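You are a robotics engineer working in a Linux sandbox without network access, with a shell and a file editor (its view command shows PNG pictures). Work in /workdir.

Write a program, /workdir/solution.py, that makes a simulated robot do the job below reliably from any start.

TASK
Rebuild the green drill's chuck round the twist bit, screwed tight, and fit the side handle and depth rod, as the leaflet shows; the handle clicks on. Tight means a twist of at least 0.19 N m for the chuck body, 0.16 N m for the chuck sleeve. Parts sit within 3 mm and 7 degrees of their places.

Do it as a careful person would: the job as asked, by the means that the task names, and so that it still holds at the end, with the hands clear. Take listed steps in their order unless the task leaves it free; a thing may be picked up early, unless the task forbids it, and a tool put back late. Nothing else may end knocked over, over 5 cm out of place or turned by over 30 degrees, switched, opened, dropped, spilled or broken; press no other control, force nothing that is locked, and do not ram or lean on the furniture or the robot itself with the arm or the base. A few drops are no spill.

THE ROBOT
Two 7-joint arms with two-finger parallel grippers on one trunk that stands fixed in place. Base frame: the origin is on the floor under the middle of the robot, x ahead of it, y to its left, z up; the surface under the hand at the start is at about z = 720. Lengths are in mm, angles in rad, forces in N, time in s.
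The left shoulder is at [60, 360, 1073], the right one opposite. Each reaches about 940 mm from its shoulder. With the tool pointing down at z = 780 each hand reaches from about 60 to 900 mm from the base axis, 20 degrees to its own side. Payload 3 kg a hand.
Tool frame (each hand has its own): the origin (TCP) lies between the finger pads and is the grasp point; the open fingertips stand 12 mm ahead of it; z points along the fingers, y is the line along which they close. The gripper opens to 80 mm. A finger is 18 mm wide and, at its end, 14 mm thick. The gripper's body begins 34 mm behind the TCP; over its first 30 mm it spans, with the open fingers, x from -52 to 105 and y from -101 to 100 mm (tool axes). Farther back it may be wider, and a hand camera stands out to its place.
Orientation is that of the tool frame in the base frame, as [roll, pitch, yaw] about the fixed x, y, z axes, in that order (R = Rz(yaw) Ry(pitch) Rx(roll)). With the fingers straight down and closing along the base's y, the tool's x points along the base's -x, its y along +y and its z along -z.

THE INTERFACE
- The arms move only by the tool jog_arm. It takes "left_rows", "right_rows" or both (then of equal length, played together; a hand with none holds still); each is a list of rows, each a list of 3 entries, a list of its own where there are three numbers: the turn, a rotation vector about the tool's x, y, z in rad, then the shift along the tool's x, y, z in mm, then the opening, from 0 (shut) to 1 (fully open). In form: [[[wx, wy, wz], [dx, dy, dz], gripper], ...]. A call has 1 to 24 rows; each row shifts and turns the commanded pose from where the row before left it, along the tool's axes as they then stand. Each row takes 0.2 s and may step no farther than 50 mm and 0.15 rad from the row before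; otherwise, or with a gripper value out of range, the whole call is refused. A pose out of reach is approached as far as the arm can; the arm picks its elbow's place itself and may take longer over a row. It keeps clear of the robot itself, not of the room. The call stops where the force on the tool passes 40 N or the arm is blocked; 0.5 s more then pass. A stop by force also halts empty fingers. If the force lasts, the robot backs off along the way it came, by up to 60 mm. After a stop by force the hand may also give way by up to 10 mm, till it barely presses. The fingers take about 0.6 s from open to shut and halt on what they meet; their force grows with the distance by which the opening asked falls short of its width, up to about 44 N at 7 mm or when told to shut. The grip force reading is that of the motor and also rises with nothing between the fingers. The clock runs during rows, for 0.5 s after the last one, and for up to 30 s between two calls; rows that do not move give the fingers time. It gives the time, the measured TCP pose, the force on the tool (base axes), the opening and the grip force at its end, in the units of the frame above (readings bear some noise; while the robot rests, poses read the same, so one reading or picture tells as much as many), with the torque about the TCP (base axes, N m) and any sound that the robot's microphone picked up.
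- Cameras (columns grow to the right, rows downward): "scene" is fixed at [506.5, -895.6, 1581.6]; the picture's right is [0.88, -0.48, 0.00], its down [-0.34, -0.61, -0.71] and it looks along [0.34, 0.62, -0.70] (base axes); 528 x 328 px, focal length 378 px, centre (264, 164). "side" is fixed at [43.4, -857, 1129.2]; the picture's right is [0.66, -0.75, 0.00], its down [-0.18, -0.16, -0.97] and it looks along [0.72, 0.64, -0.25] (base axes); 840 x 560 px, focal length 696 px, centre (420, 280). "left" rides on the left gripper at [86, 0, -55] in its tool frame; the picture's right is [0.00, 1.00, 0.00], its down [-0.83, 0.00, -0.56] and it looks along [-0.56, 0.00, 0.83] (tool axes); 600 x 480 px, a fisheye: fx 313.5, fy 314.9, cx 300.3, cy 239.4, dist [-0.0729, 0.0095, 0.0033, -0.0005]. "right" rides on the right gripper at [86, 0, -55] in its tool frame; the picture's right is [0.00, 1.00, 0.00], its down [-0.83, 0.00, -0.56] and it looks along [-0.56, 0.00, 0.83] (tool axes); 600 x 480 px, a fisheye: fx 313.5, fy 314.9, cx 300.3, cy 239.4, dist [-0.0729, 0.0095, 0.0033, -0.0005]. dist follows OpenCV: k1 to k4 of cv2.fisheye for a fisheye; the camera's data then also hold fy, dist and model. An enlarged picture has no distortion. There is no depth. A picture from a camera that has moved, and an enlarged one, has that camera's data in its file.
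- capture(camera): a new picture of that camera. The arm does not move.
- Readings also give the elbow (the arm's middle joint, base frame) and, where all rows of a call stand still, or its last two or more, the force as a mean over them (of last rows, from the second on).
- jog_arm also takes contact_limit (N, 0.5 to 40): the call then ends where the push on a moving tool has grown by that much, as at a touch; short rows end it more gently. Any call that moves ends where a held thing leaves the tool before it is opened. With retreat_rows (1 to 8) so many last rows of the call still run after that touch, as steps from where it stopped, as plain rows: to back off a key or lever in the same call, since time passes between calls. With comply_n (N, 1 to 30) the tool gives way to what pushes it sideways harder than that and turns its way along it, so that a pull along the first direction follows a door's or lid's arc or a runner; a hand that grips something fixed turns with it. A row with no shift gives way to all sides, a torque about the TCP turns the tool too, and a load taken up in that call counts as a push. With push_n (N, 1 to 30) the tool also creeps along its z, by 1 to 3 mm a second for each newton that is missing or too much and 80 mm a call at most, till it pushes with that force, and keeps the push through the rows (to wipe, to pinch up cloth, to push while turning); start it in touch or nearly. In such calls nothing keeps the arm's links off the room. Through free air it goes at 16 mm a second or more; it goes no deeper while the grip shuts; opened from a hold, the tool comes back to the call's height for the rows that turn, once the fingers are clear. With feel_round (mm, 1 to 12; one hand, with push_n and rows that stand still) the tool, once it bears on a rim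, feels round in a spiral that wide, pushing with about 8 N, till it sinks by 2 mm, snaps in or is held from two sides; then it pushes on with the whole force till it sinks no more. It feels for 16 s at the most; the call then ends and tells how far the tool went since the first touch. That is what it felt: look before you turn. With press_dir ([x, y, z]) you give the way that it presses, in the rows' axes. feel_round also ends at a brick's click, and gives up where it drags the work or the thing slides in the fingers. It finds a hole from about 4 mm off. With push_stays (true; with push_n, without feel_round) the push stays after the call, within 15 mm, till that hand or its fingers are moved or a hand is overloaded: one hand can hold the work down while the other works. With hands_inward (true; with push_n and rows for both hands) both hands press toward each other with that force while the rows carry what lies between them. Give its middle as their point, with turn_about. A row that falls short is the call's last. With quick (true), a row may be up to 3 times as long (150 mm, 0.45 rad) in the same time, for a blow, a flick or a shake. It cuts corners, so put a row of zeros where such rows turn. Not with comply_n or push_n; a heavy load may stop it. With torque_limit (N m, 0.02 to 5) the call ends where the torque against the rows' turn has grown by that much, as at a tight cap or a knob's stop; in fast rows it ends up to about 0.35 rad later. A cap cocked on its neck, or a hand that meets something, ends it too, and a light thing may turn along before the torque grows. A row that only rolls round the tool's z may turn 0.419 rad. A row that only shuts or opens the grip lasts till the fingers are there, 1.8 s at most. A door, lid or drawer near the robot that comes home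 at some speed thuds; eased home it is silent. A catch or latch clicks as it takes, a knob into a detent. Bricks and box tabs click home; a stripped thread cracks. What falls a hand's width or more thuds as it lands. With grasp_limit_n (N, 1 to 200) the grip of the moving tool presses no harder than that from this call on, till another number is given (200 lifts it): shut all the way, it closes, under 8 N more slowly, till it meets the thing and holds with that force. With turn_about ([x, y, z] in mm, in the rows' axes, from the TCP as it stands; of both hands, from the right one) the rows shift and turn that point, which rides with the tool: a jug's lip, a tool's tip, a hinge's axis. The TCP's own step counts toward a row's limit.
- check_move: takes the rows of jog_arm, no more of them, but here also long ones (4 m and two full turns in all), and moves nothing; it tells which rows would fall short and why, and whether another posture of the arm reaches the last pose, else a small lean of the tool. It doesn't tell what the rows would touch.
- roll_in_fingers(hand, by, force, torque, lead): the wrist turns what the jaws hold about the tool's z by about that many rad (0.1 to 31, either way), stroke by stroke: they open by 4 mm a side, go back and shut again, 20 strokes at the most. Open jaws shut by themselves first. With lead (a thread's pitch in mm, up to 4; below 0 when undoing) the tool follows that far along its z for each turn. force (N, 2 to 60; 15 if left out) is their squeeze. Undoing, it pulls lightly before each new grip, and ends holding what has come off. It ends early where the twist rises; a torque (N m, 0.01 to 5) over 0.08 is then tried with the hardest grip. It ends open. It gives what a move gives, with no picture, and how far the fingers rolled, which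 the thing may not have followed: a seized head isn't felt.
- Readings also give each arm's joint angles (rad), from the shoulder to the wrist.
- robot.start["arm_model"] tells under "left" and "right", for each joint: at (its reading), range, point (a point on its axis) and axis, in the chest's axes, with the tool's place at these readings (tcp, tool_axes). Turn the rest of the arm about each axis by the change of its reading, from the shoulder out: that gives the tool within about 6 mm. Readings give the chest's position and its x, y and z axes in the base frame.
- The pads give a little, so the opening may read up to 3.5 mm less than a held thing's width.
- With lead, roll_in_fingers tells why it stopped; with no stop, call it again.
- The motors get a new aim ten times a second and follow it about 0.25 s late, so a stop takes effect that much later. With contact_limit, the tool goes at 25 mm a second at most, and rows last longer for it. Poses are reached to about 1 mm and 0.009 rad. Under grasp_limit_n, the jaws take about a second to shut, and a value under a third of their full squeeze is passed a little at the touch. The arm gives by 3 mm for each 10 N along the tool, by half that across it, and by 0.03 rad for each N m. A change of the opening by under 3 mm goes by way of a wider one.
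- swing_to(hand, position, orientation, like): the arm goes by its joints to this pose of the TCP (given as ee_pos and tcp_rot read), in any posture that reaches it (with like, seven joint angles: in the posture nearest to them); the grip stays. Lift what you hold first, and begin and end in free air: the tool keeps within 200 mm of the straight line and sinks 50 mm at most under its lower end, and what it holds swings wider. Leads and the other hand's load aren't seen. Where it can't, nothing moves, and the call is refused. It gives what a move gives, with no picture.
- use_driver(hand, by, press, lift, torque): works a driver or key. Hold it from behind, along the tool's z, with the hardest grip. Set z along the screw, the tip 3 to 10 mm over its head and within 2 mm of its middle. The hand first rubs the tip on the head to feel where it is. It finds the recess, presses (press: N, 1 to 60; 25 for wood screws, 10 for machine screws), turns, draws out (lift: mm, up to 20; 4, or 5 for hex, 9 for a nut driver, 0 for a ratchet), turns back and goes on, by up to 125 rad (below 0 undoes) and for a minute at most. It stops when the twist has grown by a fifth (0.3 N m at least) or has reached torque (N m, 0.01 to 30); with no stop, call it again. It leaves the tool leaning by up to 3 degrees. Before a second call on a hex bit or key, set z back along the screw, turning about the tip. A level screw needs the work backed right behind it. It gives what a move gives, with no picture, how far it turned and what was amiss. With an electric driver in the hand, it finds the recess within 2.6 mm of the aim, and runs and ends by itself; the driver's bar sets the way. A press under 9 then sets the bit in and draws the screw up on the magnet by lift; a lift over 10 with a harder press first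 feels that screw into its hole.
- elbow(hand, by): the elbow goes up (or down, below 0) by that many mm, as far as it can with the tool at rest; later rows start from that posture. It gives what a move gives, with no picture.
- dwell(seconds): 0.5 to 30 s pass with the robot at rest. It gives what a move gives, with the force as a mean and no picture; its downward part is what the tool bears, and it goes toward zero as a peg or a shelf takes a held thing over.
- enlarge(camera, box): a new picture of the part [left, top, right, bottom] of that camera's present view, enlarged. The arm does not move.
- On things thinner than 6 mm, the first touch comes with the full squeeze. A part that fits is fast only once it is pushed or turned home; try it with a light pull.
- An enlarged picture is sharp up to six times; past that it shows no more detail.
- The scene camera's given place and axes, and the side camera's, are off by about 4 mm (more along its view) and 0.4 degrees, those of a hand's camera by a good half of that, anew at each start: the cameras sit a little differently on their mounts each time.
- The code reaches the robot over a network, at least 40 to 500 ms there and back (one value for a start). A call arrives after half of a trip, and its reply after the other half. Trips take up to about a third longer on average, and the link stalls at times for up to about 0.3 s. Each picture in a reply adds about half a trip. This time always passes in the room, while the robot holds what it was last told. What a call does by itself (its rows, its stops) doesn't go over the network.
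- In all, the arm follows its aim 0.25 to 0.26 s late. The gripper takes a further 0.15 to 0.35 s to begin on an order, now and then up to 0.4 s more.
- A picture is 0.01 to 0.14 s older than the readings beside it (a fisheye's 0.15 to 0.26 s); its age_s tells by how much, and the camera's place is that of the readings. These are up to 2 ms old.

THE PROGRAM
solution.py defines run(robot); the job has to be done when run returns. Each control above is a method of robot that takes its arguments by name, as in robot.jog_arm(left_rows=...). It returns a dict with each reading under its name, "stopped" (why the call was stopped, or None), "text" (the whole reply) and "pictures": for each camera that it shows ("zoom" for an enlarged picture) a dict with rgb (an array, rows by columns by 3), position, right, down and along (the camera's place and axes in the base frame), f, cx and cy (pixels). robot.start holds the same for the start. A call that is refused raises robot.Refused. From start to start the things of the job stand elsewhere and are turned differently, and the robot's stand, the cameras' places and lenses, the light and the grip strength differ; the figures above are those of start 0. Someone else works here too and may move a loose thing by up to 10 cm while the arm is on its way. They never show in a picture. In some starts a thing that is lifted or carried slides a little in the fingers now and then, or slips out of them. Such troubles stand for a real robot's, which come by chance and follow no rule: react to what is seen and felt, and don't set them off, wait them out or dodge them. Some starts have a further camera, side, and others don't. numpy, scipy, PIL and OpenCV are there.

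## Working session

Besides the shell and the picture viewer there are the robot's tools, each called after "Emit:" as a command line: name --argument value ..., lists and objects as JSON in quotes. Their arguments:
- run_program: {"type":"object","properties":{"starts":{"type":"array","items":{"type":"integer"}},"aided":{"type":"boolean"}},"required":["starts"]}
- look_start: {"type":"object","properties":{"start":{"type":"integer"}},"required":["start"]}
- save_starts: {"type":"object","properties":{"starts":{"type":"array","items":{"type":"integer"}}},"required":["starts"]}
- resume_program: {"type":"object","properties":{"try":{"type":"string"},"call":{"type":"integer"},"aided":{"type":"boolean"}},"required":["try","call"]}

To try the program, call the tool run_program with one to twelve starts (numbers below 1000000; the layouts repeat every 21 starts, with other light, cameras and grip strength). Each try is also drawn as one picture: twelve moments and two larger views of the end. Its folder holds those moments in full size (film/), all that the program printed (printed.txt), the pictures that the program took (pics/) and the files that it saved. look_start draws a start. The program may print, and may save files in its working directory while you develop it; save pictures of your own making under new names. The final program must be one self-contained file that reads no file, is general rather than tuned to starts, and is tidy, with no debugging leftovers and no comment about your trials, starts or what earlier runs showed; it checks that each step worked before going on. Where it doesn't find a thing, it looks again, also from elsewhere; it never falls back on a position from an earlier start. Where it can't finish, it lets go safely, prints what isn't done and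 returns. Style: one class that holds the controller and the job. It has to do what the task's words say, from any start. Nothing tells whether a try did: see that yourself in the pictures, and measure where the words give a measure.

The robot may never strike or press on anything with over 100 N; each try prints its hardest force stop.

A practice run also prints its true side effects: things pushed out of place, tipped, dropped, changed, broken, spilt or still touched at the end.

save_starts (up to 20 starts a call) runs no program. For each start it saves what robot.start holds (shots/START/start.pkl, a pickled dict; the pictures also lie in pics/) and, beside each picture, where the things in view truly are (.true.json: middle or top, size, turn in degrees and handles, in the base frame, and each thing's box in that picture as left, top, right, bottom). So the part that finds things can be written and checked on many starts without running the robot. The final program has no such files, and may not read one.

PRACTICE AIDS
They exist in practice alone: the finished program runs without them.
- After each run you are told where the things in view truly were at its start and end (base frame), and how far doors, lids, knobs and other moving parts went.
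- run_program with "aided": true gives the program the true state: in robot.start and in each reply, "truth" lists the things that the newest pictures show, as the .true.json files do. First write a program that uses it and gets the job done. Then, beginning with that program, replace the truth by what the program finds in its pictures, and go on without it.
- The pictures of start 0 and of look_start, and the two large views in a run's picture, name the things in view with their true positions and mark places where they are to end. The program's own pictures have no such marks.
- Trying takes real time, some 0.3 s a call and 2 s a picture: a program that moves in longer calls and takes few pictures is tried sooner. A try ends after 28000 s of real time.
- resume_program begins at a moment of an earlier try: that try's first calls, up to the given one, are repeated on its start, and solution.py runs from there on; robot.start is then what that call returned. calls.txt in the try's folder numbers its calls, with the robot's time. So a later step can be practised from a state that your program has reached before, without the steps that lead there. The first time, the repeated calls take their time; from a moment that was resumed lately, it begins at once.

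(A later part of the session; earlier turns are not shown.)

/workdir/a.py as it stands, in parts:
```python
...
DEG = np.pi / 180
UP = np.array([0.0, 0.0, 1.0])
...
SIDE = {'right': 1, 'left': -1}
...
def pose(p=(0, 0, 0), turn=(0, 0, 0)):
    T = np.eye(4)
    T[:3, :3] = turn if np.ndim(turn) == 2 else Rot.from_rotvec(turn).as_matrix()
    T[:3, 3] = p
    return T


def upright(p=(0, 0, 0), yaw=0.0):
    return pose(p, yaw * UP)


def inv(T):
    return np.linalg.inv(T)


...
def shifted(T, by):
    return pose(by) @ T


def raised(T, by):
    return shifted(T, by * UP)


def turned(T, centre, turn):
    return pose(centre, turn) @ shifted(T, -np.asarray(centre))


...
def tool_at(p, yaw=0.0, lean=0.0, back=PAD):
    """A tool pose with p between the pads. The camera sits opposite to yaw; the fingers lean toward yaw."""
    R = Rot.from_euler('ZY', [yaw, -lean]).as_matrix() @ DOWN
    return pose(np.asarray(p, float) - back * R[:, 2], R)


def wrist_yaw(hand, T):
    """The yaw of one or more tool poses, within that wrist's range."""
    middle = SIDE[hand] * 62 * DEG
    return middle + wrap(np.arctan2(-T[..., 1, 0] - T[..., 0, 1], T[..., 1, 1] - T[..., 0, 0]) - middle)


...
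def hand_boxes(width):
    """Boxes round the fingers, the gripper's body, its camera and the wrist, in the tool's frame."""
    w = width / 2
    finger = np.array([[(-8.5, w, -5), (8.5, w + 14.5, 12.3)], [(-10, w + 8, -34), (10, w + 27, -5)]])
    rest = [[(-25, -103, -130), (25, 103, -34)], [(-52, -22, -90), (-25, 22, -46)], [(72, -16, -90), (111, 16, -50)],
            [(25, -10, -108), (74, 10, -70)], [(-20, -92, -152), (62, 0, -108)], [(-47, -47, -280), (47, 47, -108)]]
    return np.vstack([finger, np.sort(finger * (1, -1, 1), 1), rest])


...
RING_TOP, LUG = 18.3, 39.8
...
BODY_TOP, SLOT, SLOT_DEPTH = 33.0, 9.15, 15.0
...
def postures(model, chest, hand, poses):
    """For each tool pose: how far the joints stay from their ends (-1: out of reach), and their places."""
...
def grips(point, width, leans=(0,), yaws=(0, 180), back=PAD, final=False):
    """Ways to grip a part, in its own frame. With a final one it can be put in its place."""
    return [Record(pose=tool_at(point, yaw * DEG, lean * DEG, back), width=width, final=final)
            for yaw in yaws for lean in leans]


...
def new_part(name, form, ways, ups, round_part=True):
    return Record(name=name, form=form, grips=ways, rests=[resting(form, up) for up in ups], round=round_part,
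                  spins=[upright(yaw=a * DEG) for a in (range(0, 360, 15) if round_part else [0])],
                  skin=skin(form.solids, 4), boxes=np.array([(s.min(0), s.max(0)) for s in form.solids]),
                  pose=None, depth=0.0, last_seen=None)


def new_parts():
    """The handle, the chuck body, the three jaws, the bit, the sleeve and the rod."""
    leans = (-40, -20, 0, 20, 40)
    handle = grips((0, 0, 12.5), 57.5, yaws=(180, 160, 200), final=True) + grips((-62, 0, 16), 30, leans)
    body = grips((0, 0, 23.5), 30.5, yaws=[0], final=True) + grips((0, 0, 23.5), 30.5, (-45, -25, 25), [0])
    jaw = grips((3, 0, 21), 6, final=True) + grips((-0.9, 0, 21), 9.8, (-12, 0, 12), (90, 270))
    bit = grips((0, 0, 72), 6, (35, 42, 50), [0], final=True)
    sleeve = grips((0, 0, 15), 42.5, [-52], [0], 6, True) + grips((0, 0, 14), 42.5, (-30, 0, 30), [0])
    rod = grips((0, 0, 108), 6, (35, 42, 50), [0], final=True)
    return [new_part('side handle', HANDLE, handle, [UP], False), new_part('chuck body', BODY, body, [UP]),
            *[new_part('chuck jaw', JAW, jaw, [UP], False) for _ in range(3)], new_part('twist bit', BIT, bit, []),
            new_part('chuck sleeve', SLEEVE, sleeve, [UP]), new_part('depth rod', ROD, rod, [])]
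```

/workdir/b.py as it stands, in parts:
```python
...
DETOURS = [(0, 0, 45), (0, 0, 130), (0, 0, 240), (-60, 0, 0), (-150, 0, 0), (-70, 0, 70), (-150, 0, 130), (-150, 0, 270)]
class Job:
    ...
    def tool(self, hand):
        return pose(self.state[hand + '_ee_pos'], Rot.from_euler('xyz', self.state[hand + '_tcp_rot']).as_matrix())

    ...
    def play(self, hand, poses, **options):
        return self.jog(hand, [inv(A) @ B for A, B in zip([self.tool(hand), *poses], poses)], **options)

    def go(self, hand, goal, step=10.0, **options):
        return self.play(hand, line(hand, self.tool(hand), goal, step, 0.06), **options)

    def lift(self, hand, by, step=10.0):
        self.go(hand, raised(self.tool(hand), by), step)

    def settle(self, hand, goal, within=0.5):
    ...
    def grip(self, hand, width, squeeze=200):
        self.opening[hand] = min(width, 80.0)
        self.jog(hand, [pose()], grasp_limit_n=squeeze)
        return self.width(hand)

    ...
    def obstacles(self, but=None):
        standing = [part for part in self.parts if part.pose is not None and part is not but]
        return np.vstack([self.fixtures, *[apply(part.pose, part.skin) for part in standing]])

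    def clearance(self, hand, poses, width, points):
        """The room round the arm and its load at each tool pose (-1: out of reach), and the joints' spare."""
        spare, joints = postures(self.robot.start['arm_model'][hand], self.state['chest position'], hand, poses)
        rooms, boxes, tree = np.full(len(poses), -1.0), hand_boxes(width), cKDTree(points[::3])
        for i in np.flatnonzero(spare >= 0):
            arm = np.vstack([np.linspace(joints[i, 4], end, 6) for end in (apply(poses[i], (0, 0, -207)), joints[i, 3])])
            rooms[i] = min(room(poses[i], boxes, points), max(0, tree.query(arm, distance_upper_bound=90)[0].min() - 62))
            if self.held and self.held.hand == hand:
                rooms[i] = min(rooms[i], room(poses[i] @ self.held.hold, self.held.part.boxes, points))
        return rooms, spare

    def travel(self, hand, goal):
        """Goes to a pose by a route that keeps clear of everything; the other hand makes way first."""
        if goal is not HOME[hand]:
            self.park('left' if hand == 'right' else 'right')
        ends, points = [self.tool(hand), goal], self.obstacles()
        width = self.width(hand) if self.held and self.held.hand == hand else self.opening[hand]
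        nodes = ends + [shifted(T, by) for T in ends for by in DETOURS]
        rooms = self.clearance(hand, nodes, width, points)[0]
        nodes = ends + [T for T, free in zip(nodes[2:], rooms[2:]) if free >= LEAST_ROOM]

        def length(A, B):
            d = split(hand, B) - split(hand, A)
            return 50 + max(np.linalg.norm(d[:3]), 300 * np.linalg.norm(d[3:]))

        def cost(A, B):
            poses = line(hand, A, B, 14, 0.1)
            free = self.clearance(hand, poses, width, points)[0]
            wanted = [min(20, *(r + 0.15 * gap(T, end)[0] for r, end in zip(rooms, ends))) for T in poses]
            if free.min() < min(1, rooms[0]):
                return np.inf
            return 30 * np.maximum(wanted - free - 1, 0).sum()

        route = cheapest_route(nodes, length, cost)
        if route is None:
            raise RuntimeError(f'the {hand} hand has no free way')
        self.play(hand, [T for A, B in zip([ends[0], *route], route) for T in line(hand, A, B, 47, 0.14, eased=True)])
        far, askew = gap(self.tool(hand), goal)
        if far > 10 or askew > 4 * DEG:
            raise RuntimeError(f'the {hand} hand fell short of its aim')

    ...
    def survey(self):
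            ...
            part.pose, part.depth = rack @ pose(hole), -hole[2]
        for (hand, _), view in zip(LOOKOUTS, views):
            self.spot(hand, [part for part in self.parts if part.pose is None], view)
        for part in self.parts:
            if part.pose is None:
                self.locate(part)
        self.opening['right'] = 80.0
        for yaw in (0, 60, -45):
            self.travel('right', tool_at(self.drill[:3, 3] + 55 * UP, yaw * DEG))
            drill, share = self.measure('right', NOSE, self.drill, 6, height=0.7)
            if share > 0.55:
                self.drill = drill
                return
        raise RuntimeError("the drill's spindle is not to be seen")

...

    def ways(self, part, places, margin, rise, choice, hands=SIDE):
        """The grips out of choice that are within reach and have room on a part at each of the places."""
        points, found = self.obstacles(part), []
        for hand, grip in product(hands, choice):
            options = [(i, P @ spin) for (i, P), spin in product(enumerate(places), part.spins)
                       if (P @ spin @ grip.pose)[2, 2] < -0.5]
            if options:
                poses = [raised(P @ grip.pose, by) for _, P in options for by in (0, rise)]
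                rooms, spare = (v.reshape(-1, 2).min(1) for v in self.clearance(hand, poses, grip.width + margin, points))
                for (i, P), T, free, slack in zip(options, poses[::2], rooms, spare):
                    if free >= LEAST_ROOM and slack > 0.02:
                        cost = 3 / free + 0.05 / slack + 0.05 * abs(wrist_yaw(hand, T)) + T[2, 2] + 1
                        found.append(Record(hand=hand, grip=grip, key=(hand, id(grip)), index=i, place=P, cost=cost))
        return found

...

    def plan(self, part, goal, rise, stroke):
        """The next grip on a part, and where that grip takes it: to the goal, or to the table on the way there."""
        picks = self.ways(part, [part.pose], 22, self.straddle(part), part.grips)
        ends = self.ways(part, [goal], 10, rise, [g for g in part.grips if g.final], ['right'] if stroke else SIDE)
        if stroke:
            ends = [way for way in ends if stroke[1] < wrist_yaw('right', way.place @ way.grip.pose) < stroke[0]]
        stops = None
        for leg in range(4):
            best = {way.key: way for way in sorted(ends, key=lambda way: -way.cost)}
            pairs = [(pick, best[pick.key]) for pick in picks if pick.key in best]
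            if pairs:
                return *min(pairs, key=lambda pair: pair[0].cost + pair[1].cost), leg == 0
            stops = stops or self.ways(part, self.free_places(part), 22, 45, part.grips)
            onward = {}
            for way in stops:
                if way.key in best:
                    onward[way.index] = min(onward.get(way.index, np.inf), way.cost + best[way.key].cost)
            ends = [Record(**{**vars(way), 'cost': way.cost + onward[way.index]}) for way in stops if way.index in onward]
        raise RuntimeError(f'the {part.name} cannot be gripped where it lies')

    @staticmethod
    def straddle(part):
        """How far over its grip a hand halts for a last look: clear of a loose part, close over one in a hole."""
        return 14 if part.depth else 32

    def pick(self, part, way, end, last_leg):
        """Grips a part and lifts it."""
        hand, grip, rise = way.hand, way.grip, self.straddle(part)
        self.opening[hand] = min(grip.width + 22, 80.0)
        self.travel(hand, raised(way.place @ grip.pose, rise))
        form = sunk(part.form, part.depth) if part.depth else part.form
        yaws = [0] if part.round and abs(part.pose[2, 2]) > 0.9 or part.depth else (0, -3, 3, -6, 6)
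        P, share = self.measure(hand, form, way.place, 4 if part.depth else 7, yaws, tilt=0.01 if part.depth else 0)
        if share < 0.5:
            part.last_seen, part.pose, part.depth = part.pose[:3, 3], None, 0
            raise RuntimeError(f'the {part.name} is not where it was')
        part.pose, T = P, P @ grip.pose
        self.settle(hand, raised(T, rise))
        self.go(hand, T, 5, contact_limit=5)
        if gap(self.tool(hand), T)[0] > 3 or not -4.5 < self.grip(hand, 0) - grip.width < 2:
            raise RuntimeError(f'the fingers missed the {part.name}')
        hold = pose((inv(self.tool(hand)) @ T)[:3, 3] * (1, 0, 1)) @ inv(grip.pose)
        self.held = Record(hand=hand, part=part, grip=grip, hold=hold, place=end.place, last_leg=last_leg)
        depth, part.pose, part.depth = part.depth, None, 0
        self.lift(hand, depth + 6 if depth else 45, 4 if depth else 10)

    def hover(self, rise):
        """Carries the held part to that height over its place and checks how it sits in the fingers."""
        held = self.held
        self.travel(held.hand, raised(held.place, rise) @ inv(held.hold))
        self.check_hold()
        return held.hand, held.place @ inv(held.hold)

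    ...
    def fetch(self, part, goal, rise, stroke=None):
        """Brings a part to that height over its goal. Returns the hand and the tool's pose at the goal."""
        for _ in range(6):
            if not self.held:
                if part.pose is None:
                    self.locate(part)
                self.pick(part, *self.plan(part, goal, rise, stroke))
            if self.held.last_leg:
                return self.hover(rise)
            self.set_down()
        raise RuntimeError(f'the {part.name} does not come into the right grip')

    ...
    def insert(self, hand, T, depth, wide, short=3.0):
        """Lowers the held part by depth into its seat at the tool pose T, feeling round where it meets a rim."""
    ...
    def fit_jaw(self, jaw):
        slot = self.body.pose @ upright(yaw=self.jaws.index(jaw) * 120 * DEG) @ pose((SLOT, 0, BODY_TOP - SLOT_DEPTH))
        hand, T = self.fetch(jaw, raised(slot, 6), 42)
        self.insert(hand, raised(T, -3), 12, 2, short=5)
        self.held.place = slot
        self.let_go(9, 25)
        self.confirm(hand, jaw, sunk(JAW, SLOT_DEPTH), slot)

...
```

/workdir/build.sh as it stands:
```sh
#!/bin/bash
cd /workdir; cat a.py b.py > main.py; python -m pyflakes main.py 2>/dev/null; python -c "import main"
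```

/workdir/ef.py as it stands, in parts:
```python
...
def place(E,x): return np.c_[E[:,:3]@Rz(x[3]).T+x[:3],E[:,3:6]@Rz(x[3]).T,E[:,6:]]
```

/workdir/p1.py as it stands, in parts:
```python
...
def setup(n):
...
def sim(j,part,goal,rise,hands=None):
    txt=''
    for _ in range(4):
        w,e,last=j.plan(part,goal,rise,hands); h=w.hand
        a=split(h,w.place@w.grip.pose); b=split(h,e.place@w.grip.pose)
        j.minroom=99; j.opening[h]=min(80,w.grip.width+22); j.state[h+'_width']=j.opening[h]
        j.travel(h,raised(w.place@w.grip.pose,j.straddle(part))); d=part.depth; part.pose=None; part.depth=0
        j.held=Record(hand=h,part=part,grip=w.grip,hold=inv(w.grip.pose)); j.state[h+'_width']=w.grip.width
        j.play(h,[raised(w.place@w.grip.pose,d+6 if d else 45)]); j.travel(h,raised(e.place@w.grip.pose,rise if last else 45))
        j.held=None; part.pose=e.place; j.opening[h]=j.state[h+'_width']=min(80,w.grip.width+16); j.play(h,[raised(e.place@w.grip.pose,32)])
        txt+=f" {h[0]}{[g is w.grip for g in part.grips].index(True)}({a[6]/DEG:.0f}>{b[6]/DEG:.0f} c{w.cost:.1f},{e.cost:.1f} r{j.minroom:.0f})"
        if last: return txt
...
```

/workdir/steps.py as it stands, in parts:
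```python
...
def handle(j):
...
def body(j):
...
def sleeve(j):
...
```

```bash
cd /workdir && python - <<'E'
s=open('a.py').read()
a=s.index("    rest = [[(-25, -103"); b=s.index("    return np.vstack([finger, np.sort")
s=s[:a]+'''    rest = [[(-25, -103, -112), (25, 103, -34)], [(-15, 40, -130), (15, 103, -112)], [(-52, -22, -90), (-25, 22, -46)],
            [(72, -16, -90), (111, 16, -50)], [(25, -10, -108), (74, 10, -70)], [(0, -70, -152), (55, -20, -108)],
            [(25, -92, -152), (80, -45, -108)], [(-47, -24, -280), (47, 24, -108)], [(-24, -47, -280), (24, 47, -108)],
            [(-37, -37, -280), (37, 37, -108)]]
'''+s[b:]
s=s.replace("jaw = grips((3, 0, 21), 6, final=True)","jaw = grips((3, 0, 21.5), 6, (0, -8, 8), final=True)")
open('a.py','w').write(s)
s=open('b.py').read()
s=s.replace("def ways(self, part, places, margin, rise, choice, hands=SIDE):","def ways(self, part, places, margin, rises, choice, hands=SIDE):")
s=s.replace("for by in (0, rise)]","for by in rises]")
s=s.replace("rooms, spare = (v.reshape(-1, 2).min(1) for v in self.clearance(hand, poses, grip.width + margin, points))","rooms, spare = np.reshape(self.clearance(hand, poses, grip.width + margin, points), (2, len(options), -1)).min(2)")
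s=s.replace("poses[::2]","poses[::len(rises)]")
s=s.replace("def plan(self, part, goal, rise, stroke):","def plan(self, part, goal, stroke):").replace("self.plan(part, goal, rise, stroke)","self.plan(part, goal, stroke)")
s=s.replace("22, self.straddle(part), part.grips)","22, (0, *self.rises(part)), part.grips)")
s=s.replace("[goal], 10, rise, [g","[goal], 10, (0, 13), [g").replace("22, 45, part.grips)","22, (0, 45), part.grips)")
a=s.index("    @staticmethod\n    def straddle"); b=s.index("    def pick(")
s=s[:a]+'''    @staticmethod
    def rises(part):
        """How far over its grip a hand halts for a last look at a part, and how far it then lifts the part."""
        return (14, part.depth + 6) if part.depth else (32, 45)

'''+s[b:]
s=s.replace("hand, grip, rise = way.hand, way.grip, self.straddle(part)","hand, grip, (rise, lift) = way.hand, way.grip, self.rises(part)")
s=s.replace('''        depth, part.pose, part.depth = part.depth, None, 0
        self.lift(hand, depth + 6 if depth else 45, 4 if depth else 10)
''','''        step, part.pose, part.depth = 4 if part.depth else 10, None, 0
        self.go(hand, raised(self.tool(hand), lift), step)
''')
s=s.replace('''    def lift(self, hand, by, step=10.0):
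        self.go(hand, raised(self.tool(hand), by), step)
''','''    def lift(self, hand, by):
        self.go(hand, self.within_reach(hand, raised(self.tool(hand), by)), 8)
''')
s=s.replace('''    def clearance(self''','''    def postures(self, hand, poses):
        return postures(self.robot.start['arm_model'][hand], self.state['chest position'], hand, poses)

    def within_reach(self, hand, T):
        """The tool pose T, leaned away from the shoulder if the arm would not reach it otherwise."""
        out = (T[:3, 3] - self.robot.start['arm_model'][hand]['point'][0]) * (1, 1, 0)
        axis = np.cross(out, UP) / np.linalg.norm(out)
        poses = [turned(T, T[:3, 3], a * DEG * axis) for a in (0, 3, 6, 10, 15)]
        return poses[np.argmax(self.postures(hand, poses)[0] > 0.1)]

    def clearance(self''')
s=s.replace("spare, joints = postures(self.robot.start['arm_model'][hand], self.state['chest position'], hand, poses)","spare, joints = self.postures(hand, poses)")
s=s.replace("nodes = ends + [shifted(T, by) for T in ends for by in DETOURS]","nodes = ends + [self.within_reach(hand, shifted(T, by)) for T in ends for by in DETOURS]")
s=s.replace("self.travel(held.hand, raised(held.place, rise) @ inv(held.hold))","self.travel(held.hand, self.within_reach(held.hand, raised(held.place, rise) @ inv(held.hold)))")
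s=s.replace("self.travel('right', tool_at(self.drill[:3, 3] + 55 * UP, yaw * DEG))","self.travel('right', self.within_reach('right', tool_at(self.drill[:3, 3] + 50 * UP, yaw * DEG)))")
s=s.replace("hand, T = self.fetch(jaw, raised(slot, 6), 42)\n        self.insert(hand, raised(T, -3), 12, 2, short=5)","hand, T = self.fetch(jaw, raised(slot, 6), 36)\n        self.insert(hand, raised(T, -3), 12, 2, short=5)")
open('b.py','w').write(s)
s=open('p1.py').read()
s=s.replace("j.plan(part,goal,rise,hands)","j.plan(part,goal,hands)").replace("j.straddle(part)","j.rises(part)[0]").replace("j.travel(h,raised(e.place@w.grip.pose,rise if last else 45))","j.travel(h,j.within_reach(h,raised(e.place@w.grip.pose,rise if last else 45)))").replace("j.play(h,[raised(e.place@w.grip.pose,32)])","j.play(h,[j.within_reach(h,raised(e.place@w.grip.pose,25))])").replace("42,None","36,None")
open('p1.py','w').write(s)
E
./build.sh; (python p1.py 0 4 8 5 > tmp/p1a.txt &  python p1.py 1 7 15 17 > tmp/p1b.txt; wait); cat tmp/p1a.txt tmp/p1b.txt | sed -E 's/ c[0-9.]+,[0-9.]+//g'
```

```text
0 40s rows571 handle r1(26>70 r13) | body r0(-0>-0 r11) | jaw l0(-90>0 r7) r0(-0>-0 r10) | jaw l8(0>-90 r9) r3(-0>-60 r10) | jaw l8(0>-90 r7) r3(-0>60 r10) | bit l0(-60>-15 r8) | sleeve r0(75>135 r10) | FAIL the depth rod cannot be gripped where it lies
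4 49s rows639 handle l5(-56>-120 r14) r1(40>70 r13) | body r0(60>-7 r11) | jaw l0(-90>0 r7) r0(-0>68 r10) | jaw l8(0>-90 r9) r3(-0>8 r10) | jaw l8(0>-90 r7) r3(-0>128 r10) | bit l0(-60>-7 r8) | FAIL the chuck sleeve cannot be gripped where it lies | rod l1(-60>15 r7)
8 46s rows586 handle l10(-117>60 r14) r1(40>70 r13) | body r0(-0>1 r11) | jaw l5(90>-44 r8) | jaw l8(0>-90 r9) r3(-0>76 r10) | FAIL the chuck jaw cannot be gripped where it lies | bit l0(-60>1 r8) | sleeve r0(150>151 r9) | rod l0(-60>30 r8)
5 53s rows672 handle l5(3>-90 r14) r1(70>70 r13) | body l3(0>15 r10) r0(-0>-5 r9) | jaw l0(-90>0 r7) r0(-0>85 r10) | jaw l8(0>-90 r9) r3(-0>25 r10) | jaw l8(0>30 r7) r0(-60>-35 r10) | bit l0(-60>-20 r8) | sleeve r0(90>145 r10) | FAIL the depth rod cannot be gripped where it lies
1 52s rows781 handle l5(16>-120 r14) r1(40>70 r13) | body r0(-0>2 r11) | jaw l0(-90>0 r7) r2(-0>17 r10) | jaw l8(0>-90 r9) r3(-0>-43 r10) | jaw l8(0>-90 r7) r3(-0>77 r10) | bit l0(-60>2 r8) | sleeve r0(-75>152 r4) | rod l0(-60>30 r8)
7 43s rows576 handle l1(74>40 r11) r1(40>70 r13) | body r0(-0>-1 r11) | jaw l5(90>-61 r8) | jaw l8(0>-90 r9) r3(-0>59 r10) | FAIL the chuck jaw cannot be gripped where it lies | bit l0(-60>-1 r8) | sleeve r0(-60>149 r9) | rod l0(-60>30 r8)
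15 45s rows627 handle l10(-50>60 r14) r1(40>70 r13) | body r0(-0>-0 r11) | jaw l3(90>0 r7) r5(-0>75 r10) | FAIL the chuck jaw cannot be gripped where it lies | jaw l8(0>-90 r7) r3(-0>-45 r10) | bit l0(-60>0 r8) | sleeve r0(-45>150 r9) | rod l0(-60>30 r8)
17 47s rows641 handle l10(-16>60 r14) r1(40>70 r13) | body r0(-0>4 r11) | jaw l0(-90>0 r7) r1(-0>-71 r10) | FAIL the chuck jaw cannot be gripped where it lies | jaw l8(0>-90 r7) r3(-0>-11 r10) | bit l0(-60>4 r8) | sleeve r0(-90>154 r10) | rod l0(-60>30 r8)
```

```bash
cd /workdir && python - <<'E'
s=open('a.py').read()
s=s.replace("[(-10, w + 8, -34), (10, w + 27, -5)]])","[(-9.5, w + 8, -13), (9.5, w + 21, -5)],\n                       [(-10, w + 10, -34), (10, w + 27, -13)]])")
s=s.replace("jaw = grips((3, 0, 21.5), 6, (0, -8, 8), final=True) + ","jaw = grips((3, 0, 21.5), 6, final=True) + grips((4.5, 0, 22.5), 6, (-15, -8, 8, 15), final=True)\n    jaw += ")
s=s.replace("rod = grips((0, 0, 108), 6, (35, 42, 50), [0], final=True)","rod = grips((0, 0, 114), 6, (38, 45, 52), [0], final=True)")
s=s.replace("range(0, 360, 15) if round_part","range(0, 360, 10) if round_part")
open('a.py','w').write(s)
E
./build.sh; cat > p2.py <<'E'
from p1 import *
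def show(ws,part,n=4): 
    for w in sorted(ws,key=lambda w:w.cost)[:n]:
        T=w.place@w.grip.pose; r,s=j.clearance(w.hand,[T],w.grip.width+10,j.obstacles(part)); print('  ',w.hand,[g is w.grip for g in part.grips].index(True),f'yaw{wrist_yaw(w.hand,T)/DEG:.0f} cost{w.cost:.2f}',r,s,end='')
    print()
j=setup(1); D=j.drill; j.handle.pose=D@pose((0,0,-22))
for a in range(-120,240,15):
    B=upright(D[:3,3]+3.85*UP,a*DEG); j.body.pose=B
    for k in (1,2): j.jaws[k].pose=B@upright(yaw=k*120*DEG)@pose((SLOT,0,18))
    jaw=j.jaws[0]; print(a,end=''); show(j.ways(jaw,[B@pose((SLOT,0,24))],10,(0,13),[g for g in jaw.grips if g.final]),jaw,3)
j=setup(0); D=j.drill; B=upright(D[:3,3]+3.85*UP)
j.handle.pose=D@pose((0,0,-22)); j.body.pose=B
j.bit.pose=raised(B,13); j.sleeve.pose=raised(B,11.5)
G=D@pose((LUG,0,-22+RING_TOP-30)); show(j.ways(j.rod,[G],10,(0,13),j.rod.grips,['left']),j.rod,8)
E
python p2.py
```

```text
-120   right 8 yaw60 cost0.74 [4.99] [0.67]   right 9 yaw60 cost0.86 [4.22] [0.82]   right 1 yaw60 cost0.94 [4.] [0.4]
-105   right 8 yaw75 cost0.76 [4.99] [0.6]   right 9 yaw75 cost0.88 [4.22] [0.73]   right 1 yaw75 cost0.97 [4.] [0.37]
-90   right 8 yaw90 cost0.80 [4.99] [0.49]   right 9 yaw90 cost0.91 [4.22] [0.6]   right 1 yaw90 cost1.02 [4.] [0.33]
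-75   right 3 yaw-75 cost0.84 [4.99] [0.34]   right 8 yaw105 cost0.86 [4.99] [0.35]   right 2 yaw-75 cost0.95 [4.22] [0.38]
-60   right 4 yaw-60 cost1.04 [4.15] [0.25]   right 7 yaw120 cost1.10 [4.15] [0.25]   left 5 yaw-60 cost1.16 [3.2] [0.4]
-45   right 4 yaw-45 cost0.94 [4.15] [0.34]   right 7 yaw135 cost1.01 [4.15] [0.34]   right 5 yaw-45 cost1.13 [3.2] [0.46]
-30   right 4 yaw-30 cost0.90 [4.15] [0.4]   right 7 yaw150 cost1.00 [4.15] [0.4]   right 5 yaw-30 cost1.09 [3.2] [0.57]
-15   right 4 yaw-15 cost0.87 [4.15] [0.44]   right 7 yaw165 cost1.00 [4.15] [0.44]   right 5 yaw-15 cost1.06 [3.2] [0.64]
0   right 4 yaw-0 cost0.85 [4.15] [0.46]   right 7 yaw180 cost1.00 [4.15] [0.46]   right 5 yaw-0 cost1.05 [3.2] [0.69]
15   right 4 yaw15 cost0.86 [4.15] [0.49]   right 7 yaw195 cost1.01 [4.15] [0.49]   right 5 yaw15 cost1.06 [3.2] [0.71]
30   right 4 yaw30 cost0.87 [4.15] [0.49]   right 7 yaw210 cost1.06 [4.15] [0.35]   right 5 yaw30 cost1.07 [3.2] [0.72]
45   right 4 yaw45 cost0.89 [4.15] [0.47]   right 5 yaw45 cost1.08 [3.2] [0.7]   right 7 yaw225 cost1.57 [4.15] [0.08]
60   right 4 yaw60 cost0.91 [4.15] [0.44]   right 5 yaw60 cost1.10 [3.2] [0.66]
75   right 4 yaw75 cost0.93 [4.15] [0.41]   right 5 yaw75 cost1.12 [3.2] [0.59]
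90   right 4 yaw90 cost0.97 [4.15] [0.36]   left 9 yaw-90 cost0.99 [4.22] [0.33]   right 5 yaw90 cost1.16 [3.2] [0.49]
105   left 8 yaw-75 cost0.87 [4.99] [0.29]   left 9 yaw-75 cost0.91 [4.22] [0.52]   right 7 yaw-75 cost1.02 [4.15] [0.29]
120   left 8 yaw-60 cost0.80 [4.99] [0.4]   left 9 yaw-60 cost0.88 [4.22] [0.64]   right 8 yaw-60 cost0.88 [4.99] [0.3]
135   left 8 yaw-45 cost0.76 [4.99] [0.46]   right 8 yaw-45 cost0.77 [4.99] [0.45]   right 3 yaw135 cost0.85 [4.99] [0.45]
150   right 8 yaw-30 cost0.73 [4.99] [0.57]   left 8 yaw-30 cost0.75 [4.99] [0.5]   right 3 yaw150 cost0.83 [4.99] [0.57]
165   right 8 yaw-15 cost0.70 [4.99] [0.65]   left 8 yaw-15 cost0.74 [4.99] [0.47]   right 9 yaw-15 cost0.82 [4.22] [0.8]
180   right 8 yaw-0 cost0.68 [4.99] [0.7]   left 8 yaw0 cost0.74 [4.99] [0.42]   right 9 yaw-0 cost0.80 [4.22] [0.87]
195   right 8 yaw15 cost0.69 [4.99] [0.73]   left 8 yaw15 cost0.80 [4.99] [0.32]   right 9 yaw15 cost0.81 [4.22] [0.91]
210   right 8 yaw30 cost0.71 [4.99] [0.73]   right 9 yaw30 cost0.83 [4.22] [0.91]   right 1 yaw30 cost0.90 [4.] [0.42]
225   right 8 yaw45 cost0.72 [4.99] [0.71]   right 9 yaw45 cost0.84 [4.22] [0.88]   right 1 yaw45 cost0.92 [4.] [0.41]
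   left 2 yaw10 cost0.88 [10.16] [0.29]   left 2 yaw0 cost1.00 [5.88] [0.5]   left 1 yaw0 cost1.19 [3.94] [0.39]
```

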